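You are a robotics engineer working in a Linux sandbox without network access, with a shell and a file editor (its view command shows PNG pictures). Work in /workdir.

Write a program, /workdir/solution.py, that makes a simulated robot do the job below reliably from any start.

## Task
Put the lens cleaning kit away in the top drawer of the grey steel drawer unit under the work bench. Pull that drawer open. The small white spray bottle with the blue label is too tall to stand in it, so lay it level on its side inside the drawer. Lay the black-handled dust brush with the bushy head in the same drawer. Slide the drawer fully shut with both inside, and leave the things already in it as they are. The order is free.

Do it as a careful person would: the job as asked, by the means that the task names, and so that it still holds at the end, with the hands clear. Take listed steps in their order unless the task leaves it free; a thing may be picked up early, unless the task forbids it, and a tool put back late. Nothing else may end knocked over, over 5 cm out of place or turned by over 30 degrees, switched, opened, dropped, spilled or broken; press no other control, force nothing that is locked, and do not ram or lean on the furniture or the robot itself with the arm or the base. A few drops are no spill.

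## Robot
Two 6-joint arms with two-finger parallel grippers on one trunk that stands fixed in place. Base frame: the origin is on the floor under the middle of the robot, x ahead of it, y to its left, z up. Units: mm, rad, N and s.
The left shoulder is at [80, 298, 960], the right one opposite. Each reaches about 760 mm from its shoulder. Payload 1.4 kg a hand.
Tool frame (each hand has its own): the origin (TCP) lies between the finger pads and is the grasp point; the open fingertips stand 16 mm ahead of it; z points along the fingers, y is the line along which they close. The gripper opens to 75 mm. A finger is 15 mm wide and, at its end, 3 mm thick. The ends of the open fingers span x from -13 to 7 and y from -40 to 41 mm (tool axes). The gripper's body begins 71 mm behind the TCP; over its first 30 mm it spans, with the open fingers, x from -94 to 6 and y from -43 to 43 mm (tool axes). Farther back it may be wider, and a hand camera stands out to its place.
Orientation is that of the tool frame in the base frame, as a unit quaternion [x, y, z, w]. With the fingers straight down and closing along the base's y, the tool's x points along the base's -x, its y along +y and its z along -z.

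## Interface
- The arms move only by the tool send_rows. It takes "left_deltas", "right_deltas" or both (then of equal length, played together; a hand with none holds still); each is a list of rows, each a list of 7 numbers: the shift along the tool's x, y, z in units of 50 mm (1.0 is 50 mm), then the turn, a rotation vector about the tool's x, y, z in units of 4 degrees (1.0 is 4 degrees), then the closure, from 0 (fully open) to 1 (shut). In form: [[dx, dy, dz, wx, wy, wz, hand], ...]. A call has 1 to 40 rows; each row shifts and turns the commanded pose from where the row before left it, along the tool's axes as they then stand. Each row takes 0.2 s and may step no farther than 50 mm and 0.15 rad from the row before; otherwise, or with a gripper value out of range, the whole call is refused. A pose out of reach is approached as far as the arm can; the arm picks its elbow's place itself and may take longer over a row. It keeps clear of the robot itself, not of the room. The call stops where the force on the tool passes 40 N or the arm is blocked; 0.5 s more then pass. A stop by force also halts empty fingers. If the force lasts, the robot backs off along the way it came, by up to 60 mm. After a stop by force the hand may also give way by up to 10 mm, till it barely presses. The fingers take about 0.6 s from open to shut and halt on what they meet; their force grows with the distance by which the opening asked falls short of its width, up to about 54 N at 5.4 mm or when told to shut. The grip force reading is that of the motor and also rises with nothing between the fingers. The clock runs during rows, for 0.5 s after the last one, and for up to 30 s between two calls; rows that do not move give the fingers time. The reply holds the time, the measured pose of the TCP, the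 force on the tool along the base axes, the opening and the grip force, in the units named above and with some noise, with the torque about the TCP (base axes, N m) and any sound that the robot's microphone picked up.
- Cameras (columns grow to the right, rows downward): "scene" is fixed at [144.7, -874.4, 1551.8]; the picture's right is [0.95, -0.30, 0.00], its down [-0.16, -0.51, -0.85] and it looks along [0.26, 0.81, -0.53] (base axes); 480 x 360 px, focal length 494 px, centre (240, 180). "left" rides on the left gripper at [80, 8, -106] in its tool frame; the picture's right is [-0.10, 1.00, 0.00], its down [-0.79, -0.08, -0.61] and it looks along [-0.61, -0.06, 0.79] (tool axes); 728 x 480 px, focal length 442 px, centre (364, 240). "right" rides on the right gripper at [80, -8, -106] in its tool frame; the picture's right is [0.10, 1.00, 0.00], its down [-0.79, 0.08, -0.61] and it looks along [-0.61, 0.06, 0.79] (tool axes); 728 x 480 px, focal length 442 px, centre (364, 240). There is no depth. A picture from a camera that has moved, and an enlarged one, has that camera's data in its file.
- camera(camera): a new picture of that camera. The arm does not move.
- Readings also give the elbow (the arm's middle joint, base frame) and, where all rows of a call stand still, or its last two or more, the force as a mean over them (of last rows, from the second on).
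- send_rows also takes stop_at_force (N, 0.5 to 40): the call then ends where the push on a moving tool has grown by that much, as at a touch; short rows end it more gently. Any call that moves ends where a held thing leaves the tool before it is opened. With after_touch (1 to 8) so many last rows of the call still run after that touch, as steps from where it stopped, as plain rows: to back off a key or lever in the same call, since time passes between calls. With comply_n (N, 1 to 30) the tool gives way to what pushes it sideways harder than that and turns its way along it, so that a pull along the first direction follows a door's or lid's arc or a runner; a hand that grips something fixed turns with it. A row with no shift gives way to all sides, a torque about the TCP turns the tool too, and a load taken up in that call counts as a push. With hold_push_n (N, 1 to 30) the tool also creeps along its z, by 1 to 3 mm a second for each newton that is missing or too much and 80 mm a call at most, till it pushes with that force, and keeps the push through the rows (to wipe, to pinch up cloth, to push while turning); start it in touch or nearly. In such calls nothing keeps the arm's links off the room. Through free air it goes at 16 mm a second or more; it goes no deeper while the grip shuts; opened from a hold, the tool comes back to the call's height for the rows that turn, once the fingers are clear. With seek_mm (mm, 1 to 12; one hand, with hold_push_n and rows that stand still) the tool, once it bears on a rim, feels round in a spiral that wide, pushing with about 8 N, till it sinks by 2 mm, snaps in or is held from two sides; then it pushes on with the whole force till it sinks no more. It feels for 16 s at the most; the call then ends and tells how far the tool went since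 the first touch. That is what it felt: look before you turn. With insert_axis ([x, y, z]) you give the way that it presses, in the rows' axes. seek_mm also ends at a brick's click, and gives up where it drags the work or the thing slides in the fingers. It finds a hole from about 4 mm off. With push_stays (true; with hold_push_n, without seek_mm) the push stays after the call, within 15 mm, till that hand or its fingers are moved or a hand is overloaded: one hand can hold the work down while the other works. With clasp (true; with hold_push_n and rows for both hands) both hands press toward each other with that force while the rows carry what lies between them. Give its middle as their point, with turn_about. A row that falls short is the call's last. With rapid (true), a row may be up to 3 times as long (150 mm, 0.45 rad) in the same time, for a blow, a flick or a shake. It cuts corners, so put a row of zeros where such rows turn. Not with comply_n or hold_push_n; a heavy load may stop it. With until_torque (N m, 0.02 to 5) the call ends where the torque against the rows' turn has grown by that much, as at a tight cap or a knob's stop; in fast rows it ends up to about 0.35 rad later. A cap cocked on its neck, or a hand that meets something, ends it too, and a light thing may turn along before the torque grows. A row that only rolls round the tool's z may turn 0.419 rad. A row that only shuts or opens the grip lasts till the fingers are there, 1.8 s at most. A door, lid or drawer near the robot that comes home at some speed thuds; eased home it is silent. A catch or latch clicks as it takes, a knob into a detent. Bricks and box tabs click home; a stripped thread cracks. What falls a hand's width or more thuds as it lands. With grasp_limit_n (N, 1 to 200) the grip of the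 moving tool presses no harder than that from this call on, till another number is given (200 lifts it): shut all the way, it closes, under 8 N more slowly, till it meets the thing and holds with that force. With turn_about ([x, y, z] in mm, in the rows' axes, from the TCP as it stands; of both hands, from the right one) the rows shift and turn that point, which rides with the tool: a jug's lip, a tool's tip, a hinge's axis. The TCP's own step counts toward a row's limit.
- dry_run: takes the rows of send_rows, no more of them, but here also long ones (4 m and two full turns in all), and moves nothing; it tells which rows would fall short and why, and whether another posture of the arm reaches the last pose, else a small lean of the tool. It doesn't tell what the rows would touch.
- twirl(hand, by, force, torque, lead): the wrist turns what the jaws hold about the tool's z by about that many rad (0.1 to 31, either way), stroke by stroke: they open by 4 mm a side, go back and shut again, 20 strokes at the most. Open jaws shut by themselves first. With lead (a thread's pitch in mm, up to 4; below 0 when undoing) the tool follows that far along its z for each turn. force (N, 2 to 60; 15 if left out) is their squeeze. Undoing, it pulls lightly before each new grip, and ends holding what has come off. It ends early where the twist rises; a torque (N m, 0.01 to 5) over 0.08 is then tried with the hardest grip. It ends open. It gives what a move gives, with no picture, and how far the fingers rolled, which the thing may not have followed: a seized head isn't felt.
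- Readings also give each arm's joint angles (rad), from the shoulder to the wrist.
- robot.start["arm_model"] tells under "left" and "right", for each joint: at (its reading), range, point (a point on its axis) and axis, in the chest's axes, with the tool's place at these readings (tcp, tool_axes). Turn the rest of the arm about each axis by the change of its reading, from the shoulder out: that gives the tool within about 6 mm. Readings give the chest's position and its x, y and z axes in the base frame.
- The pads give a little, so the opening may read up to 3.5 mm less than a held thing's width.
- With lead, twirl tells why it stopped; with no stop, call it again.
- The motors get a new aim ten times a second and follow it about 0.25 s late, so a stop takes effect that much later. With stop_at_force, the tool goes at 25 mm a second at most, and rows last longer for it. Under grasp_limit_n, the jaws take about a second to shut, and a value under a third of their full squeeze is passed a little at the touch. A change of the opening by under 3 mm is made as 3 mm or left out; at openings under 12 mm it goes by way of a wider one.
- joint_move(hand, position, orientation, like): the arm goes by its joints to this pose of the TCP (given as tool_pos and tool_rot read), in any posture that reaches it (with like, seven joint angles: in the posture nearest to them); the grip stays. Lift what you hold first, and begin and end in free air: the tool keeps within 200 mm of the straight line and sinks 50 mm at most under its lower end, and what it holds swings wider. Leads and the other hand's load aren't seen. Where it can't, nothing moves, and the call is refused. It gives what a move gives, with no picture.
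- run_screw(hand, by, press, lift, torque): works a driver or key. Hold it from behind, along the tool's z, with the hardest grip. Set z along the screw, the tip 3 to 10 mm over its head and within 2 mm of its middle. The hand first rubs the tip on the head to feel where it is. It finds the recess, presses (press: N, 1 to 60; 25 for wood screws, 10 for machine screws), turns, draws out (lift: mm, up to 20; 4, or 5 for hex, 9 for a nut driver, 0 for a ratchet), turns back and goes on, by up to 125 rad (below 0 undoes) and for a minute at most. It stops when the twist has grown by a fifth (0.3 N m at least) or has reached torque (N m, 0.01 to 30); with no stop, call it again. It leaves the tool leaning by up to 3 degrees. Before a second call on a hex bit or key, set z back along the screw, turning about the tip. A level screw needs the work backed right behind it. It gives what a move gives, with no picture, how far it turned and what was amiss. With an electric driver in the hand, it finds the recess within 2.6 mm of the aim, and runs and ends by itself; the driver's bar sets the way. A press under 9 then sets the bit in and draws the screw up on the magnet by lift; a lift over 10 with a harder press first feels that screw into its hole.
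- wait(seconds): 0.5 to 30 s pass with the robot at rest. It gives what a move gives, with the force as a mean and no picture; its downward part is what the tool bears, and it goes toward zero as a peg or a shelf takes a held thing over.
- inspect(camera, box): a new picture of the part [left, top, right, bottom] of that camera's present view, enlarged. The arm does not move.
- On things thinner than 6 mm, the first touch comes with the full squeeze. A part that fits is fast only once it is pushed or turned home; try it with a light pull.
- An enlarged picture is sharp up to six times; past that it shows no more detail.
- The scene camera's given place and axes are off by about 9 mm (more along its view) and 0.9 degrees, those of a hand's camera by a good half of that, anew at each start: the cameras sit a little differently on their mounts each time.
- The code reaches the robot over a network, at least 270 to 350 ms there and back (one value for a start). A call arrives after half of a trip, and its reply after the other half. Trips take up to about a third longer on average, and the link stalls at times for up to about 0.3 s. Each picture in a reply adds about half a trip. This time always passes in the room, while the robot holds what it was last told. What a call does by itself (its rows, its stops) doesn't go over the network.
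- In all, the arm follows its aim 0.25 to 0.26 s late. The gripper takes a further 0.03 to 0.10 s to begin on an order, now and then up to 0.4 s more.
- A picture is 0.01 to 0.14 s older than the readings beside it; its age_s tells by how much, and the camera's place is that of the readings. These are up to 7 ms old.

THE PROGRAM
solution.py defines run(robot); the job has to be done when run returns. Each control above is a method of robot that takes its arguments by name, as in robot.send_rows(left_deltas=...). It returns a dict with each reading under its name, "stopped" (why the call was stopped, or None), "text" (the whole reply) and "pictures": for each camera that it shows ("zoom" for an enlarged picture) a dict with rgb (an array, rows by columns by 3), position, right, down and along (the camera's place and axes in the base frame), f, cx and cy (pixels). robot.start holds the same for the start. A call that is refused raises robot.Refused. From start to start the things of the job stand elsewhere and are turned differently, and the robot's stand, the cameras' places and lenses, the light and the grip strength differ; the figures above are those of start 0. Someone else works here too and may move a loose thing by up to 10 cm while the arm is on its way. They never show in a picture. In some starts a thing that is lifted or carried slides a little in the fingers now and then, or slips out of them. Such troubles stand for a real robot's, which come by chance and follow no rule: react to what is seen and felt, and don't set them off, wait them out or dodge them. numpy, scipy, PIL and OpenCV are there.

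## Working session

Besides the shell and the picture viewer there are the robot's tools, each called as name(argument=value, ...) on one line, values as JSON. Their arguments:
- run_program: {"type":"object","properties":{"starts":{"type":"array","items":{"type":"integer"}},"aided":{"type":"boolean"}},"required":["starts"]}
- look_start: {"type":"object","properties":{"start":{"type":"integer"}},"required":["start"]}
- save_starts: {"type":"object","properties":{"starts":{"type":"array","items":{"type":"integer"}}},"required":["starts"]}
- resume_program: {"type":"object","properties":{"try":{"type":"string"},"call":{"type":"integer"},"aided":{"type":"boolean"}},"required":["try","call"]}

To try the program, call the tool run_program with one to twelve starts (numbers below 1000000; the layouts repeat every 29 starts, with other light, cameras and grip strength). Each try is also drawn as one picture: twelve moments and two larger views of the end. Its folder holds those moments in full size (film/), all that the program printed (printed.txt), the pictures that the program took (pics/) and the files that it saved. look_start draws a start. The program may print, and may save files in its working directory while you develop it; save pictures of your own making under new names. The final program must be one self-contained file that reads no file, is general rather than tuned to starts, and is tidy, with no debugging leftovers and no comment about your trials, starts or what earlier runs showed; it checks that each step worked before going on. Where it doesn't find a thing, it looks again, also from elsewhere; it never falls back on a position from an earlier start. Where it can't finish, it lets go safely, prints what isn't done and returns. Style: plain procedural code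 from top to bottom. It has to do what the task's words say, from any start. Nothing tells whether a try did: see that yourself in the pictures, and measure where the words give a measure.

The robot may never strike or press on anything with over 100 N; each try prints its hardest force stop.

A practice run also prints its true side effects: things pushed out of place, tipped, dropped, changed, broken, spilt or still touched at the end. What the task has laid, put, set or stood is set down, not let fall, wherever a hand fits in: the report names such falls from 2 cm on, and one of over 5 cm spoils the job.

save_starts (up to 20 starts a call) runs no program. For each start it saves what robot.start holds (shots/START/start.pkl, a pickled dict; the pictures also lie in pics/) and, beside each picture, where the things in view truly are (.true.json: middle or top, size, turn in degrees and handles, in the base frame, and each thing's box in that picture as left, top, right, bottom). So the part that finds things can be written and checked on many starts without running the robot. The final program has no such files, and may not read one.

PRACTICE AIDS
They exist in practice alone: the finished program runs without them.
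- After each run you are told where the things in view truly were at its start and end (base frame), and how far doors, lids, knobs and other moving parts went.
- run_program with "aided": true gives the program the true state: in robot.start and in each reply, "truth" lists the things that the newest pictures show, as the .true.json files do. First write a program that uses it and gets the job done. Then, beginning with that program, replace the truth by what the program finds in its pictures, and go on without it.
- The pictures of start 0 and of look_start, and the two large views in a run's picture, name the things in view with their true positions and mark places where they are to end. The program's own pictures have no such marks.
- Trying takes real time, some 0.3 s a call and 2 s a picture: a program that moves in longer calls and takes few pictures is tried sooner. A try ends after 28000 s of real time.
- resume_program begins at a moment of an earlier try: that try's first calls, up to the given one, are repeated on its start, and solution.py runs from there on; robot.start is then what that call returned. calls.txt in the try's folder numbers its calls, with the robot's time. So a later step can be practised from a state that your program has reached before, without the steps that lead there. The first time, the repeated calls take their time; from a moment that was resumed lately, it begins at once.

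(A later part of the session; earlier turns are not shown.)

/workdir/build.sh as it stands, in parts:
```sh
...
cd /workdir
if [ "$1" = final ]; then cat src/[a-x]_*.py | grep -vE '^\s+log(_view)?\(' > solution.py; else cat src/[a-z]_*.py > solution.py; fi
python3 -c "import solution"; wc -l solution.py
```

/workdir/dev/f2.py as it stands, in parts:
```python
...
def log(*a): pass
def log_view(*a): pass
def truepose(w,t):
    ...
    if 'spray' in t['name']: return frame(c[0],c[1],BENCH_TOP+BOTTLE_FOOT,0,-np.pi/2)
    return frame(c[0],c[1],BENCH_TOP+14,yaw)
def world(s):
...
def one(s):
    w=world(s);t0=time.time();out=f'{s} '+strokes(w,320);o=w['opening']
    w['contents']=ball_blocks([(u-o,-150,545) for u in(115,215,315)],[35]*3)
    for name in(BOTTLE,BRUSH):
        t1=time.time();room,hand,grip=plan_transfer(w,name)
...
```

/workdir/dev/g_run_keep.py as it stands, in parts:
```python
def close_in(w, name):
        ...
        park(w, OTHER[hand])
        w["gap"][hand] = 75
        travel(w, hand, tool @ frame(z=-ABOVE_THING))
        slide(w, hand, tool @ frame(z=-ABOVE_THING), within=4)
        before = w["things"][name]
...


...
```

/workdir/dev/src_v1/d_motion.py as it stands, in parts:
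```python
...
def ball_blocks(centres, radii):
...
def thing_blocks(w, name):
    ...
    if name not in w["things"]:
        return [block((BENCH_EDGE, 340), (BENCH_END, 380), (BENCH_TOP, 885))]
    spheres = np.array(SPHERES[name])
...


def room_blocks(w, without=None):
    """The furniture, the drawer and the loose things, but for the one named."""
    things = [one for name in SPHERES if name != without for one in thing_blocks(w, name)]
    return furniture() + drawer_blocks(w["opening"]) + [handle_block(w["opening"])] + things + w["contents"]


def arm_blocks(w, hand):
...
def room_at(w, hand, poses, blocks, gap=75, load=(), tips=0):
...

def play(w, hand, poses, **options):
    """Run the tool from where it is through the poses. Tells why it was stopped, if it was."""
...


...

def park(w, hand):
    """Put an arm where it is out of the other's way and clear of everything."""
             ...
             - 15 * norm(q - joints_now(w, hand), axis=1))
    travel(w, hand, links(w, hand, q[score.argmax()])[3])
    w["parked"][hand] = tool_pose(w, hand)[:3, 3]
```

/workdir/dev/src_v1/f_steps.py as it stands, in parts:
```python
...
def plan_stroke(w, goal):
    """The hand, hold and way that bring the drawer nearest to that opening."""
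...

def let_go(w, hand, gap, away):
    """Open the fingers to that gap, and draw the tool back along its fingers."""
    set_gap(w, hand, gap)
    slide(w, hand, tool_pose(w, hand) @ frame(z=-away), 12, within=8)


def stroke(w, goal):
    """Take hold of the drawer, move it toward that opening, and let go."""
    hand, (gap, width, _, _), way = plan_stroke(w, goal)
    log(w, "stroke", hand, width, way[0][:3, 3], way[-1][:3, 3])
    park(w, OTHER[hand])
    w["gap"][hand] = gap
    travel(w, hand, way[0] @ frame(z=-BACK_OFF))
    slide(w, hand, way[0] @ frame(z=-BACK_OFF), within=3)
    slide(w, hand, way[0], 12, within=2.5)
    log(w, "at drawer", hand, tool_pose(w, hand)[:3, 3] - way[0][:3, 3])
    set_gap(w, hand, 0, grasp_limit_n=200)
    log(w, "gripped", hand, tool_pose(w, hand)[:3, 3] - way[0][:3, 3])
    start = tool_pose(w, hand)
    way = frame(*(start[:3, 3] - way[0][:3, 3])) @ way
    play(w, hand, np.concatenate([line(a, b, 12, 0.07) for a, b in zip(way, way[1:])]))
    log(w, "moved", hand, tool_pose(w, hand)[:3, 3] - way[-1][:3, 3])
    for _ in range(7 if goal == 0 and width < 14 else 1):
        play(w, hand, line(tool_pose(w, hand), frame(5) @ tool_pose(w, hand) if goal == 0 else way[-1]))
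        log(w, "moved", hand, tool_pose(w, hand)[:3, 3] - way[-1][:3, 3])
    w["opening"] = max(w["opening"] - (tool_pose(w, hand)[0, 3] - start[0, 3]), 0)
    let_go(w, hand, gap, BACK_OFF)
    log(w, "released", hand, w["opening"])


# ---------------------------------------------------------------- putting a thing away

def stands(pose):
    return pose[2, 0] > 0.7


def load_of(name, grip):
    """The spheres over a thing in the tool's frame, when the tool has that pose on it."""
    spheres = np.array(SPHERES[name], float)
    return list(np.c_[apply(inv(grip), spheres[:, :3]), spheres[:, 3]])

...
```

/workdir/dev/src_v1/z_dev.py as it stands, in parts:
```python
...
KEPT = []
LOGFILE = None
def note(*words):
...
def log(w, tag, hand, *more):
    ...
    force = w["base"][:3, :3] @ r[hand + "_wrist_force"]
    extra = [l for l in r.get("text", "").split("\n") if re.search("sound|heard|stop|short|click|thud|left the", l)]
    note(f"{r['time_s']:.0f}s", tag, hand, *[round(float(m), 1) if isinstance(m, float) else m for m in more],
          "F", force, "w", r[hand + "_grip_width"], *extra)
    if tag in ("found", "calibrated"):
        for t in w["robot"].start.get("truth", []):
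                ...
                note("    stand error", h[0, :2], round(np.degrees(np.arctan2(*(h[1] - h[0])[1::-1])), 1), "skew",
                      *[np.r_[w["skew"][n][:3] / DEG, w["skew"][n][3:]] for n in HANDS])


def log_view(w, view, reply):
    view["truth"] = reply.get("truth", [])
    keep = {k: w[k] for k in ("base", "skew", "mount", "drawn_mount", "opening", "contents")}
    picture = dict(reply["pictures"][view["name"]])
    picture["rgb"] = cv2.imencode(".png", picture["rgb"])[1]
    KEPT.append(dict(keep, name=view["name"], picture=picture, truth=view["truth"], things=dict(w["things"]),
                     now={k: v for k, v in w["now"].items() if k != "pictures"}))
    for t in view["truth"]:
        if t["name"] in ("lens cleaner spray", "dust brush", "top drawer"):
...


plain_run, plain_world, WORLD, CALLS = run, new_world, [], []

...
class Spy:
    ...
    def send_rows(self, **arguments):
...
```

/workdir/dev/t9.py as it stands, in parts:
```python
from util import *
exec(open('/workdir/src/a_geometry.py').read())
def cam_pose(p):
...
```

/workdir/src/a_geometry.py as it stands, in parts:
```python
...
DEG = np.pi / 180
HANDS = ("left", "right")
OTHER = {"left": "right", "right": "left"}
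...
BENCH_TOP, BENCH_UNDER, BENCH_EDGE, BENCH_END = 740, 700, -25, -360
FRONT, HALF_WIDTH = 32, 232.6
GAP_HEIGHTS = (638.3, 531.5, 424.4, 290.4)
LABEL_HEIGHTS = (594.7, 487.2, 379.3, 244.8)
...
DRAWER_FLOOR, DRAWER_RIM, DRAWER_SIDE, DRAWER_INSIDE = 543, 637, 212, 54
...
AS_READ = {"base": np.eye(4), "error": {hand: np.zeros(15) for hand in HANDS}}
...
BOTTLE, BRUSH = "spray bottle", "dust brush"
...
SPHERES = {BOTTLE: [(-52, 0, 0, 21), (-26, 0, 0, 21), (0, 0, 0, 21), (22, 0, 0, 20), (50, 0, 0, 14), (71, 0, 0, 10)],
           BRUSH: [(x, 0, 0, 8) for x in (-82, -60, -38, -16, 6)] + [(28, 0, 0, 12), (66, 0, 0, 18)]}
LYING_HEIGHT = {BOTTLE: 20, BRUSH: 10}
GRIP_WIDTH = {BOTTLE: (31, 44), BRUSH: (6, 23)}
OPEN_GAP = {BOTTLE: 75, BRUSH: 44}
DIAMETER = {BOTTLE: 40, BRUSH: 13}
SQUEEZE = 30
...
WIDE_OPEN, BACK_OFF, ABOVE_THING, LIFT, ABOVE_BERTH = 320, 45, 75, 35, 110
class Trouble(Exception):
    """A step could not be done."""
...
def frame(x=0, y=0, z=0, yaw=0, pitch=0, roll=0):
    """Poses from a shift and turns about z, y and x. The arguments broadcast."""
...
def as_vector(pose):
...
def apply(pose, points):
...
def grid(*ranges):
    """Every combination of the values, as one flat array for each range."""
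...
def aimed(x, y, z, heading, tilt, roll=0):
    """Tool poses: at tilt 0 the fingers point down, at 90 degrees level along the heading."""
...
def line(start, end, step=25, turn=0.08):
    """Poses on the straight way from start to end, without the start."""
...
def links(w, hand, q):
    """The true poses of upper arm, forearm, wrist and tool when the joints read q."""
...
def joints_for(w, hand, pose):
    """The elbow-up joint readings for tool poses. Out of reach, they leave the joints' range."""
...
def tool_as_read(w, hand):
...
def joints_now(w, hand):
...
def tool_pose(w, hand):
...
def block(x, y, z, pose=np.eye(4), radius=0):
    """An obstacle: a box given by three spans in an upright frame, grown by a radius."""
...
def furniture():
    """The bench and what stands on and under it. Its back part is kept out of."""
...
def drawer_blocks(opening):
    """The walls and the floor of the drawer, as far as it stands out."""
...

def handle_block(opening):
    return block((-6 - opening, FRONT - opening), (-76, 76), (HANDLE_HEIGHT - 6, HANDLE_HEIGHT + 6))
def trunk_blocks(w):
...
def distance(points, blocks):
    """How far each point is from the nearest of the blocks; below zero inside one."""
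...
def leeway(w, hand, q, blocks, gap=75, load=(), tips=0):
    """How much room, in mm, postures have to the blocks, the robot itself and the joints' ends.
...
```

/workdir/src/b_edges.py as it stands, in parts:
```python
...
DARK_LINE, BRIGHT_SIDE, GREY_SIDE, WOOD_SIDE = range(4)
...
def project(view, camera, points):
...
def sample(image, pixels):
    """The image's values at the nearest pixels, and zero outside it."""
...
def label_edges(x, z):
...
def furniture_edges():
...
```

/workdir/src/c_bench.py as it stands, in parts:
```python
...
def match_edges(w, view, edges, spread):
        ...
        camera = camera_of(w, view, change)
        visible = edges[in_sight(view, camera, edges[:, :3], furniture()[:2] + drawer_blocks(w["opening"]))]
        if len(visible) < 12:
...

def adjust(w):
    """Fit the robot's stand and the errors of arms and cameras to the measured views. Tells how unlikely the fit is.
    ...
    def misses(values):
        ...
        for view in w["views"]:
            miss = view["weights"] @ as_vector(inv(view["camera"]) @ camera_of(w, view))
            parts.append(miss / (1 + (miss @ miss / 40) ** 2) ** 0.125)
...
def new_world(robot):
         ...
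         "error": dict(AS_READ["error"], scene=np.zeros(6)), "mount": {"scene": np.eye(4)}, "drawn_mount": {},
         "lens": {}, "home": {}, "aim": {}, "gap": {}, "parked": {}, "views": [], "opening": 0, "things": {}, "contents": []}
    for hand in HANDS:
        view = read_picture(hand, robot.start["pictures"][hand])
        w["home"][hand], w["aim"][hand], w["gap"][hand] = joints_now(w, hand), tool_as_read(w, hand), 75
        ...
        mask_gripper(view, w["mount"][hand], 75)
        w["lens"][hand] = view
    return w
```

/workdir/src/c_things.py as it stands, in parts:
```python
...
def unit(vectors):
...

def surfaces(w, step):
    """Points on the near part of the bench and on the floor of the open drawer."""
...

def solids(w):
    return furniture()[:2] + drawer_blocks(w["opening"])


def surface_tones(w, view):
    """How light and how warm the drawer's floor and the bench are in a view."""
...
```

```bash
cd /workdir && python3 - <<'EOF'
p='src/d_motion.py';s=open(p).read()
s=s.replace('''(BENCH_END, 380), (BENCH_TOP, 885))]''','''(BENCH_END, 380), (BENCH_TOP, 885 if name == BOTTLE else 790))]''')
s=s.replace(' + things + w["contents"]',' + things')
a=s.index('def play');b=s.index('def park')
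s=s[:a]+'''def play(w, hand, poses, from_aim=False, gaps=None, **options):
    """Run the tool through the poses. Tells why it was stopped, if it was.

    The rows count from where the tool is, which makes up for the joints' give, or else from where it was sent.
    """
    path = links(AS_READ, hand, joints_for(w, hand, np.array(poses)))[3]
    start = w["aim"][hand] if from_aim else tool_as_read(w, hand)
    path = np.concatenate([[start], line(start, path[0], 45, 0.14), path[1:]])
    steps = inv(path[:-1]) @ path[1:]
    turns = Rotation.from_matrix(steps[:, :3, :3]).as_rotvec()
    closure = 1 - (np.full(len(steps), w["gap"][hand]) if gaps is None else gaps) / 75
    rows = np.c_[steps[:, :3, 3] / 50, turns / (4 * DEG), closure]
    w["aim"][hand] = w["aim"][hand] @ inv(path[0]) @ path[-1]
    for first in range(0, len(rows), 40):
        w["now"] = w["robot"].send_rows(**{hand + "_deltas": rows[first:first + 40].tolist()}, **options)
        if w["now"]["stopped"]:
            break
    if w["now"]["stopped"] or norm((w["aim"][hand] - tool_as_read(w, hand))[:3, 3]) > 60:
        w["aim"][hand] = tool_as_read(w, hand)
    return w["now"]["stopped"]


def move(w, hand, poses, **options):
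    stopped = play(w, hand, poses, **options)
    if stopped:
        raise Trouble(f"the {hand} arm was stopped: {stopped}")


def set_gap(w, hand, gap, **options):
    """Open or shut the fingers. Tells how far apart they end."""
    w["gap"][hand] = gap
    play(w, hand, [tool_pose(w, hand)] * 3, **options)
    return w["now"][hand + "_grip_width"]


def ease(w, hand):
    """Stop pressing on whatever the tool touches."""
    play(w, hand, [tool_pose(w, hand)], from_aim=True)


def slide(w, hand, goal, step=20, within=np.inf):
    """Go straight to the goal, and make up for the joints' give till the tool is that near to it."""
    for _ in range(4):
        move(w, hand, line(tool_pose(w, hand), goal, step))
        if norm(tool_pose(w, hand)[:3, 3] - goal[:3, 3]) < within:
            return


def creep(w, hand, step, most, give):
    """Go on in these small steps till the tool falls behind by `give`, as it does against something firm.

    Tells whether it did so before it had gone `most`.
    """
    start, length, least = tool_pose(w, hand)[:3, 3], norm(step), 0
    for count in range(1, int((most + 2 * give) / length) + 4):
        if play(w, hand, [frame(*step) @ tool_pose(w, hand)]):
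            return True
        gone = (tool_pose(w, hand)[:3, 3] - start) @ step / length
        least = min(least, count * length - gone)
        log(w, "  creep", hand, gone, count * length - gone)
        if count * length - gone - least > give:
            return True
        if gone > most:
            break
    return False


def bend_way(w, hand, start, goal, blocks, load):
    """Joint angles on a way between two postures that keeps clear of the blocks, or None.

    The way is a straight line plus three sine waves for each joint. A load is kept low, and
    over the bench or the drawer.
    """
    gap = max(w["gap"][hand], w["now"][hand + "_grip_width"])
    ends = leeway(w, hand, np.array([start, goal]), blocks, gap, load)
    underneath = [block((20, 300), (-300, 500), (0, 810)), block((110 - w["opening"], 300), (-150, 150), (0, 810))]

    def ways(waves, count):
        share = np.linspace(0, 1, count)[:, None]
        return start + share * (goal - start) + np.sin(np.pi * share * (1, 2, 3)) @ waves

    def shortfall(q):
        tool = links(w, hand, q)[3][..., :3, 3]
        wanted = np.minimum(ends[0] + 0.3 * norm(tool - tool[..., :1, :], axis=-1),
                            ends[1] + 0.3 * norm(tool - tool[..., -1:, :], axis=-1))
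        return np.maximum(np.minimum(wanted, 38) - leeway(w, hand, q, blocks, gap, load), 0), tool

    best, spread = np.zeros((3, 6)), np.outer((0.5, 0.25, 0.12), np.ones(6))
    for attempt in range(22):
        if shortfall(ways(best, 90))[0].max() < (5 if attempt < 10 else 15) and (attempt > 3 or not len(load)):
            return ways(best, 300)
        if attempt == 14:
            spread = np.outer((0.9, 0.5, 0.25), np.ones(6))
        waves = best + spread * w["rng"].normal(size=(200, 3, 6)) * (np.arange(200) > 0)[:, None, None]
        q = ways(waves, 24 if attempt < 8 else 45)
        short, tool = shortfall(q)
        cost = short.max(1) + 2 * short.mean(1) + 3 * norm(np.diff(q, axis=1), axis=-1).sum(1)
        if len(load):
            cost += 0.3 * np.maximum(distance(tool, underneath), 0).mean(1)
        elite = waves[np.argsort(cost)[:16]]
        best, spread = elite[0], 0.3 * spread + 0.7 * np.sqrt(((elite - elite[0]) ** 2).mean(0)) + 0.01
    return None


def find_way(w, hand, goal, blocks, load):
    """The legs of a clear way to the goal's posture: one leg, or else two by way of a roomy posture."""
    start = joints_now(w, hand)
    legs = [bend_way(w, hand, start, goal, blocks, load)]
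    for _ in range(4):
        if all(leg is not None for leg in legs):
            return legs
        log(w, "  detour", hand)
        vias = (start + goal) / 2 + 0.7 * w["rng"].normal(size=(3000, 6))
        vias = vias[np.argsort(-np.minimum(leeway(w, hand, vias, blocks, 75, load), 50), kind="stable")[:300]]
        q = np.concatenate([np.linspace(end, vias, 16, axis=1) for end in (start, goal)], 1)
        via = vias[np.minimum(leeway(w, hand, q, blocks, 75, load), 35).sum(1).argmax()]
        legs = [bend_way(w, hand, start, via, blocks, load), bend_way(w, hand, via, goal, blocks, load)]
    raise Trouble(f"the {hand} arm has no clear way")


def travel(w, hand, goal, without=None, load=()):
    """Bring the tool to the goal through free air, starting and ending gently."""
    blocks = room_blocks(w, without) + arm_blocks(w, OTHER[hand])
    for q in find_way(w, hand, joints_for(w, hand, goal), blocks, load):
        poses = links(w, hand, q)[3]
        shifts = norm(np.diff(poses[:, :3, 3], axis=0), axis=1)
        turns = Rotation.from_matrix((inv(poses[:-1]) @ poses[1:])[:, :3, :3]).magnitude()
        rows = np.r_[0, np.cumsum(np.max([shifts / 36, turns / 0.11, abs(np.diff(q, axis=0)).max(1) / 0.14], 0))]
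        count = int(rows[-1] * (1.5 if len(load) else 1)) + 4
        pace = np.cumsum(np.minimum(np.minimum(np.arange(count) + 1, np.arange(count, 0, -1)), 3))
        marks = np.interp(rows[-1] * pace / pace[-1], rows, np.arange(len(q)))
        q = np.stack([np.interp(marks, np.arange(len(q)), joint) for joint in q.T], 1)
        move(w, hand, links(w, hand, q)[3], from_aim=True)


'''+s[b:]
s=s.replace('''    travel(w, hand, links(w, hand, q[score.argmax()])[3])
''','''    w["gap"][hand] = 75
    travel(w, hand, links(w, hand, q[score.argmax()])[3])
''').replace('''    w["gap"][hand] = 75
    travel(w, hand, links(w, hand, q[score''','''    travel(w, hand, links(w, hand, q[score''')
open(p,'w').write(s)

p='src/c_bench.py';s=open(p).read()
s=s.replace('''def adjust(w):''','''def misfit(w, view):
    return view["weights"] @ as_vector(inv(view["camera"]) @ camera_of(w, view))


def adjust(w):''').replace('''miss = view["weights"] @ as_vector(inv(view["camera"]) @ camera_of(w, view))''','miss = misfit(w, view)')
s=s.replace('"things": {}, "contents": []}','"things": {}, "held": {}}')
s=s.replace('furniture()[:2] + drawer_blocks(w["opening"]))]','solids(w))]')
open(p,'w').write(s)
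p='src/c_things.py';s=open(p).read()
d='''def solids(w):
    return furniture()[:2] + drawer_blocks(w["opening"])


'''
s=s.replace(d,'');open(p,'w').write(s)
p='src/a_geometry.py';s=open(p).read()
s=s.replace('def handle_block',d.replace('):\n','):\n    """What may hide something from a camera."""\n')+'def handle_block').replace('BRUSH: 44}','BRUSH: 54}')
open(p,'w').write(s)

p='src/f_steps.py';s=open(p).read()
a=s.index('def let_go')
s=s[:a]+'''def let_go(w, hand, gap, away):
    """Open the fingers to that gap, and draw the tool back along its fingers."""
    ease(w, hand)
    set_gap(w, hand, gap)
    slide(w, hand, tool_pose(w, hand) @ frame(z=-away), 12, within=8)


def note_opening(w, opening):
    """The drawer now stands out that far, and what lies in it has gone along."""
    for name, pose in w["things"].items():
        if pose[2, 3] < DRAWER_RIM:
            w["things"][name] = frame(w["opening"] - opening) @ pose
    w["opening"] = opening


def stroke(w, goal, press=0):
    """Take hold of the drawer, move it toward that opening, and let go. At its stop, press on by `press` mm."""
    hand, (gap, width, _, _), way = plan_stroke(w, goal)
    log(w, "stroke", hand, width, way[0][:3, 3], way[-1][:3, 3])
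    park(w, OTHER[hand])
    w["gap"][hand] = gap
    travel(w, hand, way[0] @ frame(z=-BACK_OFF))
    try:
        slide(w, hand, way[0] @ frame(z=-BACK_OFF), within=3)
        slide(w, hand, way[0], 12, within=2.5)
        if abs(set_gap(w, hand, 0, grasp_limit_n=200) - width) > 6:
            raise Trouble("the fingers missed the drawer")
        start = tool_pose(w, hand)
        log(w, "gripped", hand, start[:3, 3] - way[0][:3, 3])
        way = frame(*(start[:3, 3] - way[0][:3, 3])) @ way
        path = np.concatenate([line(a, b, 12, 0.07) for a, b in zip(way, way[1:])])
        left = w["opening"] - (path[:, 0, 3] - start[0, 3])
        stopped = (left > 18).any() and play(w, hand, path[left > 18])
        log(w, "moved", hand, tool_pose(w, hand)[:3, 3] - path[-1][:3, 3])
        if not stopped and left[-1] < 18:
            creep(w, hand, (4, 0, 0), 70, press)
        elif not stopped:
            play(w, hand, line(tool_pose(w, hand), frame(path[-1, 0, 3] - tool_pose(w, hand)[0, 3]) @ tool_pose(w, hand), 8))
        ease(w, hand)
        note_opening(w, max(w["opening"] - (tool_pose(w, hand)[0, 3] - start[0, 3]), 0))
        log(w, "eased", hand, w["opening"])
    finally:
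        let_go(w, hand, gap, BACK_OFF)


def open_drawer(w):
    for _ in range(6):
        try:
            stroke(w, WIDE_OPEN)
        except Trouble as trouble:
            print(f"Opening the drawer: {trouble}.")
        if w["opening"] > WIDE_OPEN - 35:
            return
    if w["opening"] < 220:
        raise Trouble("the drawer doesn't open")


def shut_drawer(w):
    press = 12
    for _ in range(7):
        try:
            stroke(w, 0, press)
        except Trouble as trouble:
            print(f"Shutting the drawer: {trouble}.")
        if w["opening"] < 60:
            note_opening(w, opening_seen(w))
            if w["opening"] < 4:
                return
            press += 10
    raise Trouble("the drawer doesn't shut")


# ---------------------------------------------------------------- putting a thing away

def load_of(name, grip):
    """The spheres over a thing in the tool's frame, when the tool has that pose on it."""
    spheres = np.array(SPHERES[name], float)
    return list(np.c_[apply(inv(grip), spheres[:, :3]), spheres[:, 3]])


def tips_height(tools, gap):
    """How high the lowest corner of the fingers is."""
    return apply(tools, np.c_[np.stack(grid((-11, 7), (-gap / 2 - 3, gap / 2 + 3)), 1), [16] * 4])[..., 2].min(-1)


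def surface_under(pose):
    return BENCH_TOP if pose[2, 3] > BENCH_TOP else DRAWER_FLOOR


def floor_room(w, name, poses):
    """How far a thing in these poses is from the drawer's walls and from what was in the drawer before."""
    spheres = np.array(SPHERES[name])
    cells = (apply(poses, spheres[:, :3])[..., :2] - (DRAWER_INSIDE - w["opening"], -DRAWER_SIDE)) / CELL
    return (sample(w["floor"], cells[..., ::-1]) - spheres[:, 3]).min(-1)


def best_berth(w, hand, name, grip):
    """The roomiest pose for the thing in the drawer, when it is held with that grip."""
    x, y, yaw, roll = grid(np.arange(DRAWER_INSIDE + 45 - w["opening"], -40, 20), np.arange(-170, 171, 20),
                           np.arange(0, 360, 22.5) * DEG, (0, -0.2, 0.2))
    berths = frame(x, y, DRAWER_FLOOR + LYING_HEIGHT[name], yaw, 0, roll)
    blocks, gap, load = room_blocks(w, name), DIAMETER[name] + 16, load_of(name, grip)
    walls = [one for one in blocks if one[2] + one[5] + one[8] > DRAWER_FLOOR]
    score = np.minimum(floor_room(w, name, berths) - 5, 35)
    for lift, among in ((0, walls), (ABOVE_BERTH, blocks), (ABOVE_BERTH / 2, blocks), (15, walls)):
        good = score > max(score.max() - 40, -10)
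        room = room_at(w, hand, frame(z=lift) @ berths[good] @ grip, among, gap, load)
        score[good], score[~good] = np.minimum(score[good], room), -99
    score -= 25 * abs(roll) + 4 * abs(np.sin(yaw)) + 3 * abs(np.sin(2 * yaw))
    return score.max(), berths[score.argmax()]


def best_take(w, hand, name, grip):
    """The roomiest tool pose that takes the thing with that grip.

    A thing that lies far off is taken with the hand leaning over it, and turned from its line; the fingers turn it in.
    """
    pose = w["things"][name]
    if stands(pose):
        roll = np.arange(-180, 180, 5) * DEG
        tools, awkward = pose @ frame(roll=roll) @ grip, 0
    else:
        roll, yaw = grid(np.arange(-42, 43, 7) * DEG, np.arange(-44, 45, 11) * DEG * (name == BRUSH))
        tools = pose @ frame(yaw=yaw, roll=roll) @ grip
        tools[:, 2, 3] += surface_under(pose) - tips_height(tools, DIAMETER[name])
        awkward = 12 * abs(roll) + 60 * np.maximum(abs(roll) - 22 * DEG, 0) + 25 * abs(yaw)
    blocks, gap, load = room_blocks(w, name), OPEN_GAP[name], load_of(name, grip)
    score = np.minimum.reduce([room_at(w, hand, frame(z=0 if stands(pose) else 14) @ tools, blocks, gap, load, 25),
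                               room_at(w, hand, before_taking(pose, tools), blocks),
                               room_at(w, hand, frame(z=LIFT) @ tools, blocks, gap)])
    score = np.minimum(score, 30) - awkward - norm(joints_for(w, hand, tools) - joints_now(w, hand), axis=1)
    return score.max(), tools[score.argmax()]


def before_taking(pose, tools):
    """Where the tool waits before it takes a thing in that pose."""
    return tools @ frame(z=-ABOVE_THING) if stands(pose) else frame(z=35) @ tools @ frame(z=35 - ABOVE_THING)


def plan_transfer(w, name):
    """The hand and the grip with which the thing is best both taken and laid down."""
    standing = stands(w["things"][name])
    tilts = np.array((20, 25, 32, 40, 48) if standing else (0, 12, 24, 36, 45)) * DEG
    plans = []
    for along, heading, tilt in zip(*grid((0, 14) if standing else (0,), (0, np.pi), np.union1d(tilts, -tilts))):
        grip = aimed(along, 0, 0, heading, tilt) @ frame(z=0 if name == BOTTLE else -6)
        plans += [(best_take(w, hand, name, grip)[0], 10 * abs(tilt) + along / 4, hand, grip) for hand in HANDS]
    best = (-35, None, None)
    for room, awkward, hand, grip in sorted(plans, key=lambda plan: plan[1] - plan[0]):
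        if room - awkward > best[0] + 1:
            room = min(room, best_berth(w, hand, name, grip)[0] + 8)
            best = max(best, (room - awkward, hand, grip), key=lambda plan: plan[0])
    return best
'''
open(p,'w').write(s)
EOF
cat > src/e_looking.py <<'EOF'


# ---------------------------------------------------------------- looking

CELL = 4


def look(w, name):
    reply = w["robot"].camera(camera=name)
    view = make_view(w, name, reply["pictures"][name])
    view["surfaces"] = surface_tones(w, view)
    log_view(w, view, reply)
    return view


def well_seen(w, hand, cameras, points, slant):
    """Which points a hand's camera sees well inside its picture, from within that slant of straight above."""
    blocks = furniture() + drawer_blocks(w["opening"]) + trunk_blocks(w) + arm_blocks(w, OTHER[hand])
    steep = unit(cameras[..., None, :3, 3] - points)[..., 2] > np.cos(slant)
    return in_sight(w["lens"][hand], cameras, points, blocks) & steep


def best_viewpoint(w, hand, points, distances, slant, used, variety):
    """The tool pose from which a hand's camera best sees the points, with a bonus for unused postures."""
    aims = points[w["rng"].integers(len(points), size=(3, 20000))].mean(0)
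    heading, roll, tilt, away = w["rng"].uniform((0, 0, 0, distances[0]), (2 * np.pi, 2 * np.pi, slant, distances[1]), (20000, 4)).T
    cameras = aimed(*aims.T, heading, tilt) @ frame(z=-away, yaw=roll) @ frame(roll=-14 * DEG)
    q = joints_for(w, hand, cameras @ inv(w["mount"][hand]))
    room = leeway(w, hand, q, room_blocks(w) + arm_blocks(w, OTHER[hand]))
    if room.max() < 35:
        return -np.inf, None
    cameras, q, away, room = (values[room >= 35][:700] for values in (cameras, q, away, room))
    novelty = [norm((q - view["joints"]) * (2, 2, 2, 1, 1, 0.5), axis=1) for view in used if view["name"] == hand]
    score = (100 * well_seen(w, hand, cameras, points[::len(points) // 120 + 1], slant).mean(1) + 0.3 * np.minimum(room, 55)
             - 0.04 * away - 2 * norm(q - joints_now(w, hand), axis=1) + variety * np.min(novelty + [0 * away + 3], 0))
    return score.max(), cameras[score.argmax()] @ inv(w["mount"][hand])


def look_at(w, hands, points, distances, slant, used=(), variety=5):
    """A view of the points, by whichever of the hands is better placed."""
    choices = [best_viewpoint(w, hand, points, distances, slant, used, variety) + (hand,) for hand in hands]
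    _, tool, hand = max(choices, key=lambda choice: choice[0])
    if tool is None:
        raise Trouble("no hand gets to where it could look")
    w["gap"][hand] = 75
    travel(w, hand, tool)
    return look(w, hand)


def find_stand(w):
    """Find the bench and the drawers, if need be with the hands raised and turned to look elsewhere."""
    views = [make_view(w, name, picture) for name, picture in w["robot"].start["pictures"].items()]
    for turn in (0.7, -1.4, 2.0, -2.6, None):
        if find_furniture(w, views):
            return
        if turn is None:
            raise Trouble("the drawer unit isn't to be seen")
        for hand in HANDS:
            slide(w, hand, frame(z=20) @ tool_pose(w, hand) @ frame(yaw=turn))
        views = [look(w, name) for name in ("scene",) + HANDS]


def calibrate(w):
    """Look at the drawers from several postures of each arm, to learn the stand and the arms' errors."""
    edges = furniture_edges()
    points = edges[(edges[:, 9] != WOOD_SIDE) & (edges[:, 2] > 300), :3]
    for hand in HANDS:
        park(w, OTHER[hand]) if hand == HANDS[1] else None
        used, locked = [], 0
        while locked < 4 and len(used) < 8:
            used.append(look_at(w, [hand], points, (350, 620), 85 * DEG, used, 14))
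            if lock_on(w, used[-1], edges, 2.5 * DEG, 12, 3):
                w["views"].append(used[-1])
                adjust(w)
                locked += 1
            log(w, "calibrated", hand, locked, [round(float(misfit(w, v) @ misfit(w, v))) for v in w["views"]])
        if locked < 2:
            raise Trouble(f"the {hand} camera doesn't make out the drawers")
    w["views"] = [view for view in w["views"] if norm(misfit(w, view)) < 7]
    adjust(w)
    log(w, "found", hand)


def locate(w, near=None):
    """Look over the bench and into the drawer till the places of both things are known, first around a point."""
    spots, used = surfaces(w, 35) + (0, 0, 25), []
    spots = spots[spots[:, 0] < 260]
    unseen = np.ones(len(spots), bool) if near is None else norm(spots[:, :2] - near[:2], axis=1) < 190
    everywhere = near is None
    while len(w["things"]) < len(SPHERES):
        if len(used) == 12:
            raise Trouble(" and ".join("the " + name for name in SPHERES if name not in w["things"]) + " can't be found")
        if unseen.sum() < 12 or len(used) % 4 == 3 and not everywhere:
            unseen, everywhere = np.ones(len(spots), bool), True
        view = look_at(w, HANDS, spots[unseen], (300, 520), 55 * DEG, used)
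        used.append(view)
        unseen &= ~well_seen(w, view["name"], camera_of(w, view), spots, 55 * DEG)
        for name in SPHERES:
            pose = None if name in w["things"] else find_thing(w, view, name)
            if pose is not None:
                w["things"][name] = pose
        log(w, "survey", view["name"], unseen.mean(), list(w["things"]))


def floor_points(w):
    x, y = np.meshgrid(np.arange(DRAWER_INSIDE - w["opening"], 45, CELL), np.arange(-DRAWER_SIDE, DRAWER_SIDE + 1, CELL),
                       indexing="ij")
    return np.dstack([x, y, 0 * x + DRAWER_FLOOR + 3])


def map_floor(w):
    """Look into the open drawer, and note for each cell of its floor how far the bare floor reaches around it."""
    cells, used = floor_points(w), []
    seen, taken = np.zeros((2,) + cells.shape[:2], bool)
    while len(used) < 2 or len(used) < 5 and seen.mean() < 0.85:
        view = look_at(w, HANDS, cells[~seen] if len(used) != 1 else cells.reshape(-1, 3), (330, 520), 55 * DEG, used)
        used.append(view)
        camera = camera_of(w, view)
        visible = in_sight(view, camera, cells, solids(w) + trunk_blocks(w))
        if visible.sum() > 300:
            light = sample(view["light"], project(view, camera, cells))
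            light[~visible] = np.median(light[visible])
            taken |= visible & ~seen & (light < median_filter(light, 35) - 0.4)
            seen |= visible
    patch = np.ones((5, 5), np.uint8)
    taken = cv2.morphologyEx(taken.astype(np.uint8), cv2.MORPH_OPEN, patch) | cv2.erode((~seen).astype(np.uint8), patch, iterations=2)
    w["floor"] = CELL * cv2.distanceTransform(np.pad(1 - taken[1:-1, 1:-1], 1), cv2.DIST_L2, 5)
    log(w, "floor", view["name"], len(used), seen.mean() * 100, w["floor"].max())


def opening_seen(w):
    """How far the nearly shut drawer stands out, by its label against those of the drawers under it."""
    edges, used = furniture_edges(), []
    edges = edges[(edges[:, 2] < GAP_HEIGHTS[1] + 1) | (edges[:, 9] == WOOD_SIDE)]
    openings = np.arange(-8, 80)
    labels = np.array([label_edges(FRONT - opening, LABEL_HEIGHTS[0]) for opening in openings])
    points = np.r_[labels[[8, 25, 45]].reshape(-1, 10), edges[edges[:, 2] < BENCH_UNDER][::3]][:, :3]
    for _ in range(4):
        view = look_at(w, HANDS, points, (330, 520), 85 * DEG, used)
        used.append(view)
        if lock_on(w, view, edges, 0.9 * DEG, 6, 3):
            likeness = np.array([np.minimum(edge_profiles(view, view["camera"], label, 1)[2].mean(1), 1).mean() for label in labels])
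            log(w, "label", view["name"], openings[likeness.argmax()], 100 * likeness.max())
            if likeness.max() > 0.4:
                return max(float(openings[likeness.argmax()]), 0)
    return w["opening"]
EOF
cat > src/g_run.py <<'EOF'


def find_again(w, view, name):
    """Note where a thing now is in this view, if it is to be seen there; if not, forget its place."""
    pose = w["things"].pop(name)
    pose, clear, share = fit_thing(w, view, name, pose, resting_spread(pose, 9))
    log(w, "again", view["name"], name, 100 * clear, 100 * share)
    if clear < 0.6 or share < 0.5:
        pose = find_thing(w, view, name)
    if pose is not None:
        w["things"][name] = pose


def close_in(w, name):
    """Bring an open hand just before the thing, and see from there that it still is in its place."""
    for _ in range(5):
        pose = w["things"][name]
        room, hand, grip = plan_transfer(w, name)
        if hand is None:
            raise Trouble(f"no hand can reach the {name}")
        tool = best_take(w, hand, name, grip)[1]
        log(w, "plan", hand, name, room, "tilt", np.arcsin(grip[0, 2]) / DEG, "lean", np.arcsin(tool[2, 1]) / DEG, "off", np.arcsin(tool[:3, 1] @ pose[:3, 0]) / DEG)
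        park(w, OTHER[hand])
        w["gap"][hand] = 75
        travel(w, hand, before_taking(pose, tool))
        slide(w, hand, before_taking(pose, tool), within=4)
        find_again(w, look(w, hand), name)
        if name not in w["things"]:
            locate(w, pose[:3, 3])
            continue
        now = w["things"][name]
        log(w, "closed in", hand, now[:3, 3] - pose[:3, 3])
        if norm(now[:3, 3] - pose[:3, 3]) < 18 and now[:3, 0] @ pose[:3, 0] > 0.98:
            return hand, now @ inv(pose) @ tool, grip
    raise Trouble(f"the {name} doesn't stay in its place")


def check_hold(w, hand, name):
    if not GRIP_WIDTH[name][0] < w["now"][hand + "_grip_width"] < GRIP_WIDTH[name][1]:
        raise Trouble(f"the {name} isn't between the fingers")


def touch_down(w, hand, tool):
    """Lower the tool from above to about that pose, till it or its load rests. Tells how far above the pose that is."""
    slide(w, hand, frame(z=35) @ tool, 15, within=3)
    slide(w, hand, frame(z=6) @ tool, 8)
    creep(w, hand, (0, 0, -3), tool_pose(w, hand)[2, 3] - tool[2, 3] + 14, 5)
    return tool_pose(w, hand)[2, 3] - tool[2, 3]


def take(w, name):
    """Take the thing and lift it. Tells with which hand and grip."""
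    hand, tool, grip = close_in(w, name)
    pose, gap = w["things"][name], OPEN_GAP[name]
    w["gap"][hand] = gap
    if stands(pose):
        slide(w, hand, tool @ frame(z=-40), 15, within=2.5)
        slide(w, hand, tool, 10, within=2.5)
    else:
        height = touch_down(w, hand, frame(z=surface_under(pose) - tips_height(tool, gap)) @ tool)
        log(w, "touched", hand, height)
        if height > 10:
            raise Trouble(f"the fingers didn't get down beside the {name}")
        here, gaps = tool_pose(w, hand), np.linspace(gap, DIAMETER[name] + 4, 7)[1:]
        play(w, hand, [frame(z=tips_height(here, gap) - tips_height(here, one)) @ here for one in gaps], gaps=gaps)
    set_gap(w, hand, 0, grasp_limit_n=SQUEEZE)
    log(w, "gripped", hand, tool_pose(w, hand)[:3, 3] - tool[:3, 3])
    check_hold(w, hand, name)
    w["held"][hand] = name, grip, tool_pose(w, hand)
    ease(w, hand)
    slide(w, hand, frame(z=LIFT) @ tool_pose(w, hand), 8, within=8)
    check_hold(w, hand, name)
    return hand, grip


def grip_seen(w, hand, name, grip):
    """The grip as it is now: the thing may have slid or swung between the fingers."""
    tool = tool_pose(w, hand)
    pose, clear, share = fit_thing(w, look(w, hand), name, tool @ inv(grip), np.array((9, 0.5, 5, 0, 0.12)))
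    log(w, "in hand", hand, 100 * clear, 100 * share, as_vector(grip @ inv(tool) @ pose) / ([DEG] * 3 + [1] * 3))
    return inv(pose) @ tool if clear > 0.6 and share > 0.3 else grip


def lay_down(w, hand, name, grip):
    """Carry the thing into the drawer, lower it till it lies on the floor, and let go."""
    for _ in range(3):
        room, berth = best_berth(w, hand, name, grip)
        log(w, "berth", hand, room, berth[:3, 3], np.arctan2(berth[1, 0], berth[0, 0]) / DEG)
        if room < -5:
            raise Trouble(f"there is no room for the {name} in the drawer")
        travel(w, hand, frame(z=ABOVE_BERTH) @ berth @ grip, name, load_of(name, grip))
        check_hold(w, hand, name)
        planned, grip = grip, grip_seen(w, hand, name, grip)
        if (inv(planned) @ grip)[0, 0] > np.cos(8 * DEG) and norm(planned[:3, 3] - grip[:3, 3]) < 12:
            break
    tool = berth @ grip
    tool[2, 3] += max(DRAWER_FLOOR - tips_height(tool, DIAMETER[name]), 0)
    slide(w, hand, frame(z=ABOVE_BERTH) @ tool, within=4)
    height = touch_down(w, hand, tool)
    log(w, "touched", hand, height)
    check_hold(w, hand, name)
    if height > 18:
        raise Trouble(f"the {name} didn't get down to the drawer's floor")
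    w["things"][name] = berth
    release(w, hand, name, ABOVE_BERTH)
    find_again(w, look(w, hand), name)


def release(w, hand, name, lift):
    """Open the fingers a little, rise straight up, and open them wide."""
    set_gap(w, hand, DIAMETER[name] + 16)
    w["held"].pop(hand, None)
    ease(w, hand)
    slide(w, hand, frame(z=lift) @ tool_pose(w, hand), 12, within=15)
    set_gap(w, hand, 75)


def free_hands(w):
    """After trouble: set back what a hand still holds, and draw open hands away from what they are near."""
    for hand in HANDS:
        if hand in w["held"] and w["now"][hand + "_grip_width"] > 3:
            name, grip, taken_at = w["held"][hand]
            if tool_pose(w, hand)[2, 3] < DRAWER_RIM:
                slide(w, hand, frame(z=DRAWER_RIM + 30 - tool_pose(w, hand)[2, 3]) @ tool_pose(w, hand), 12)
            travel(w, hand, frame(z=LIFT) @ taken_at, name, load_of(name, grip))
            touch_down(w, hand, taken_at)
        w["held"].pop(hand, None)
        if w["gap"][hand] < 75 or room_at(w, hand, tool_pose(w, hand)[None], room_blocks(w))[0] < 10:
            ease(w, hand)
            set_gap(w, hand, 75)
            ways = [tool_pose(w, hand) @ frame(z=-60), frame(z=60) @ tool_pose(w, hand), tool_pose(w, hand)]
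            room = room_at(w, hand, np.array(ways), furniture() + drawer_blocks(w["opening"]))
            play(w, hand, line(ways[2], ways[np.minimum(room, 15).argmax()], 12))


def lies_in_drawer(w, name):
    pose = w["things"].get(name)
    return pose is not None and pose[2, 3] < DRAWER_RIM and not stands(pose) and floor_room(w, name, pose) > -12


def put_away(w, name):
    for _ in range(6):
        if lies_in_drawer(w, name):
            return
        try:
            lay_down(w, *take(w, name)[:1], name, None) if False else carry(w, name)
        except Trouble as trouble:
            print(f"Putting the {name} away: {trouble}.")
            log(w, "TROUBLE", "left", trouble)
            near = min((tool_pose(w, hand)[:3, 3] for hand in HANDS), key=lambda point: norm(point - (0, 0, 700)))
            free_hands(w)
            w["things"].pop(name, None)
            locate(w, near)
        locate(w)
    if not lies_in_drawer(w, name):
        raise Trouble(f"the {name} doesn't get into the drawer")


def carry(w, name):
    hand, grip = take(w, name)
    lay_down(w, hand, name, grip)


def run(robot):
    w = new_world(robot)
    try:
        find_stand(w)
        log(w, "found", "left")
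        calibrate(w)
        locate(w)
        open_drawer(w)
        map_floor(w)
        for _ in range(3):
            for name in SPHERES:
                put_away(w, name)
            near = np.mean([pose[:3, 3] for pose in w["things"].values()], 0)
            view = look_at(w, HANDS, np.concatenate([apply(w["things"][name], np.array(SPHERES[name])[:, :3]) for name in SPHERES]), (280, 480), 45 * DEG)
            for name in SPHERES:
                find_again(w, view, name)
            locate(w, near)
            if all(lies_in_drawer(w, name) for name in SPHERES):
                break
        shut_drawer(w)
    except (Trouble, robot.Refused) as trouble:
        print(f"Not done: {trouble}.")
        free_hands(w)
    for hand in HANDS:
        park(w, hand)
EOF
cat > src/y_aid.py <<'EOF'


def true_thing(w, name, listed):
    by = {t["name"]: t for t in listed if "centre" in t}
    t = by.get({BOTTLE: "lens cleaner spray", BRUSH: "dust brush"}[name])
    if t is None:
        return None
    c = apply(w["base"], [t["centre"]])[0]
    yaw = t["yaw"] * DEG + np.arctan2(w["base"][1, 0], w["base"][0, 0])
    if name == BRUSH:
        return frame(c[0], c[1], c[2] - 6, yaw)
    if t["tilt"] < 20:
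        return frame(c[0], c[1], c[2] + 3, 0, -np.pi / 2)
    if "lens cleaner pump head" not in by:
        return None
    d = apply(w["base"], [by["lens cleaner pump head"]["centre"]])[0] - c
    return frame(*c, np.arctan2(d[1], d[0]), -np.arcsin(d[2] / norm(d))) @ frame(3)


def find_thing(w, view, name):
    pose = true_thing(w, name, view["truth"])
    if pose is not None and in_sight(view, camera_of(w, view), apply(pose, np.array(SPHERES[name])[:, :3]), solids(w)).mean() > 0.7:
        return pose


def fit_thing(w, view, name, pose, spread):
    true = true_thing(w, name, view["truth"])
    if true is None or spread[1] == 0.5 or norm(true[:3, 3] - pose[:3, 3]) > 30:
        return pose, 0, 0
    return true, 1, 1
EOF
python3 - <<'EOF'
p='/workdir/src/z_dev.py';s=open(p).read()
s=s.replace('''    if tag in ("found", "calibrated"):''','''    LOGFILE.flush()
    if tag == "found":''').replace('''"skew",
                      *[np.r_[w["skew"][n][:3] / DEG, w["skew"][n][3:]] for n in HANDS])''','''"error",
                      *[np.r_[w["error"][n][:6] / DEG, w["error"][n][6:9]] for n in HANDS])''')
s=s.replace('("base", "skew", "mount", "drawn_mount", "opening", "contents")','("base", "error", "mount", "drawn_mount", "opening")')
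s=s.replace('things=dict(w["things"]),','things=dict(w["things"]), held=dict(w["held"]), caller=[f.name for f in traceback.extract_stack()[-5:-2]],')
a=s.index('    for t in view["truth"]:');b=s.index('plain_run,')
s=s[:a]+'''    note("      view", len(KEPT) - 1, view["name"], *[f'{t["name"][:6]} {apply(w["base"], [t["centre"]])[0]} {t.get("now", t.get("tilt"))}'
         for t in view["truth"] if t["name"] in ("lens cleaner spray", "dust brush", "top drawer") and "centre" in t])


def log_fit(w, name, pose, clear, share):
    note("      fit", name, pose[:3, 3], "stands" if stands(pose) else "lies", round(clear, 2), round(share, 2))


'''+s[b:]
s=s.replace('re.search("sound|heard|stop|short|click|thud|left the", l)','re.search("sound|heard|stopped|short|click|thud|left the", l)')
open(p,'w').write(s)
p='/workdir/src/c_bench.py';s=open(p).read()
s=s.replace('''        w["lens"][hand] = view
''','''        w["lens"][hand] = dict(view, free=cv2.erode(view["free"], np.ones((31, 31), np.uint8), borderValue=0))
''')
open(p,'w').write(s)
p='/workdir/src/g_run.py';s=open(p).read()
s=s.replace('lay_down(w, *take(w, name)[:1], name, None) if False else carry(w, name)','carry(w, name)');open(p,'w').write(s)
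EOF
cd /workdir; sed -i "s/log(_view)?/log(_view|_fit)?/" build.sh; ./build.sh
cd dev; python3 - <<'EOF'
s=open('f2.py').read()
s=s.replace("    w['contents']=ball_blocks([(u-o,-150,545) for u in(115,215,315)],[35]*3)\n","""    c=floor_points(w);tk=(np.min([norm(c[...,:2]-(u-o,-150),axis=-1) for u in(115,215,315)],0)<35).astype(np.uint8)
    w['floor']=CELL*cv2.distanceTransform(np.pad(1-tk[1:-1,1:-1],1),cv2.DIST_L2,5)
""").replace("BENCH_TOP+14,yaw","BENCH_TOP+10,yaw")
open('f2.py','w').write(s)
EOF
export OMP_NUM_THREADS=1; time python3 f2.py 'range(29)' | cut -c1-220
```

```text
1548 solution.py
0 l10>320  | l 14 31 +0 gz -32 gx-1 lean 0 mis 0 berth [-161.   70.] -90 | l 28 16 +2 gz -24 gx1 lean 0 mis -0 berth [-81.  10.] 90 | l10>0  2s
1 r10>169 l22>320  | r 14 27 +0 gz -32 gx-1 lean 0 mis 0 berth [-181.  -10.] -67 | r 22 14 +0 gz -0 gx1 lean 21 mis -0 berth [-101.   10.] -67 | l22>151 l10>0  2s
2 r10>320  | l 14 27 +0 gz -20 gx-1 lean 0 mis 0 berth [-121.  110.] -135 | l 13 11 +-4 gz 45 gx-1 lean -21 mis 20 berth [-181.  -30.] -135 | r10>0  1s
3 l10>320  | l 14 31 +0 gz -20 gx-1 lean 0 mis 0 berth [-161.   10.] -90 | r 28 15 +2 gz -24 gx1 lean 0 mis -0 berth [-81.  10.] -90 | l10>0  2s
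4 l10>169 l22>320  | l 14 29 +0 gz -32 gx-1 lean 0 mis 0 berth [-141.   90.] -112 | r 28 21 +-4 gz 36 gx-1 lean 0 mis 0 berth [-101.  -30.] 45 | l22>151 l10>0  2s
5 l10>188 l22>320  | l 14 31 +0 gz -20 gx-1 lean 0 mis 0 berth [-161.   70.] -90 | r -11 11 +-0 gz 0 gx-1 lean 42 mis -0 berth [-161.  -50.] -22 | l22>151 l10>0  2s
6 l10>207 l22>320  | l 14 31 +0 gz -32 gx-1 lean 0 mis 0 berth [-161.   10.] 90 | r 27 13 +-4 gz 36 gx-1 lean 7 mis -0 berth [-81.  50.] 90 | l22>151 l10>0  2s
7 r10>320  | l 14 15 +0 gz -32 gx-1 lean 0 mis 0 berth [-101.   10.] 180 | l 27 8 +4 gz -36 gx1 lean 7 mis -0 berth [-181.   70.] 45 | r10>0  1s
8 r10>320  | l 14 24 +0 gz -32 gx-1 lean 0 mis 0 berth [-121.   90.] -112 | l -4 12 +-4 gz 45 gx-1 lean 35 mis 9 berth [-201.  -10.] -90 | r10>0  2s
9 r10>320  | r 14 31 +0 gz -20 gx-1 lean -0 mis 0 berth [-161.  -10.] 90 | l 28 17 +2 gz -24 gx1 lean 0 mis -0 berth [-101.   30.] 90 | r10>0  2s
10 r10>320  | r 14 31 +0 gz -25 gx-1 lean -0 mis 0 berth [-161.  -10.] 90 | l 25 18 +-1 gz 12 gx-1 lean -14 mis -0 berth [-101.   50.] -90 | r10>0  2s
11 l10>207 l22>320  | l 14 31 +0 gz -32 gx-1 lean 0 mis 0 berth [-161.   30.] 90 | l 23 12 +4 gz -45 gx1 lean -21 mis -0 berth [-81. -30.] -135 | l22>151 l10>0  3s
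12 l10>320  | l 14 31 +0 gz -20 gx-1 lean 0 mis 0 berth [-161.  -10.] 90 | r 29 15 +-2 gz 24 gx-1 lean 0 mis 0 berth [-81.  30.] 90 | l10>0  2s
13 l10>320  | l 14 31 +0 gz -20 gx-1 lean 0 mis 0 berth [-161.  -10.] 90 | r 29 17 +-2 gz 24 gx-1 lean 0 mis 0 berth [-101.   50.] 90 | l10>0  2s
14 r10>282 r22>301  | r 14 30 +0 gz -25 gx-1 lean 0 mis 0 berth [-142.2   30. ] 90 | l 15 11 +-0 gz 0 gx-1 lean 21 mis 10 berth [-142.2  150. ] 0 | r10>0  2s
15 l10>320  | r 14 14 +14 gz -25 gx-1 lean 0 mis 0 berth [-101.  -50.] 158 | r 24 14 +0 gz -0 gx1 lean -14 mis -0 berth [-161.   30.] 158 | l10>0  2s
16 l10>320  | l 14 31 +0 gz -32 gx1 lean -0 mis -0 berth [-161.  -10.] 90 | l 28 19 +-0 gz 0 gx-1 lean 0 mis 0 berth [-101.   70.] -90 | l10>0  2s
17 r10>169 l22>320  | l 14 31 +0 gz -20 gx-1 lean 0 mis 0 berth [-161.   50.] -90 | r 23 15 +1 gz -12 gx1 lean 21 mis -0 berth [-81.  70.] -90 | l22>151 l10>0  2s
18 l10>320  | r 14 15 +0 gz -32 gx-1 lean 0 mis 0 berth [-101.  -70.] 180 | r 28 20 +4 gz -36 gx1 lean 0 mis -0 berth [-161.   50.] -112 | l10>0  1s
19 r10>320  | r 14 29 +0 gz -20 gx-1 lean -0 mis 0 berth [-141.   10.] 112 | l 7 8 +4 gz -45 gx1 lean 28 mis 10 berth [-81.  50.] 135 | r10>0  2s
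20 r10>320  | l 14 14 +0 gz -32 gx-1 lean -0 mis 0 berth [-101.   30.] 158 | l 22 14 +-1 gz 12 gx-1 lean 21 mis 0 berth [-121.  110.] 0 | r10>0  2s
21 r10>320  | l 14 16 +0 gz -20 gx-1 lean 0 mis 0 berth [-121.  110.] -158 | l 22 17 +2 gz -24 gx1 lean 21 mis -0 berth [-161.  -10.] 45 | r10>0  2s
22 l10>207 l22>320  | l 13 31 +0 gz -20 gx-1 lean -0 mis 0 berth [-161.   70.] -90 | l 29 21 +-0 gz 0 gx-1 lean 0 mis -0 berth [-101.   10.] -90 | l22>151 l10>0  2s
23 l10>320  | r 14 13 +0 gz -20 gx-1 lean 0 mis 0 berth [-101.  -50.] -135 | r 27 22 +4 gz -45 gx1 lean 0 mis -0 berth [-201.   10.] -90 | l10>0  1s
24 r10>320  | r 14 31 +0 gz -32 gx-1 lean -0 mis 0 berth [-161.  -10.] 90 | l 22 23 +0 gz -0 gx1 lean -21 mis -0 berth [-101.   90.] 90 | r10>0  2s
25 l10>169 l22>320  | l 14 31 +0 gz -20 gx-1 lean 0 mis 0 berth [-161.   50.] -90 | r 27 13 +2 gz -24 gx1 lean -7 mis -0 berth [-81.  90.] -90 | l22>151 l10>0  2s
26 r10>151 l22>320  | l 14 31 +0 gz -32 gx-1 lean -0 mis 0 berth [-161.   90.] -90 | r 24 14 +-0 gz 0 gx-1 lean -14 mis 0 berth [-181.  -30.] -67 | l22>151 r10>0  2s
27 l10>320  | r 14 27 +0 gz -20 gx-1 lean 0 mis 0 berth [-121.  -10.] -135 | r 29 29 +-0 gz 0 gx-1 lean 0 mis 0 berth [-181.   50.] 68 | l10>0  2s
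28 l10>320  | r 14 14 +14 gz -25 gx-1 lean 0 mis 0 berth [-101.  -50.] -158 | r 28 17 +-4 gz 36 gx-1 lean 0 mis -0 berth [-161.   30.] 68 | l10>0  2s
real	0m28.963s
user	0m51.448s
sys	0m0.485s
```

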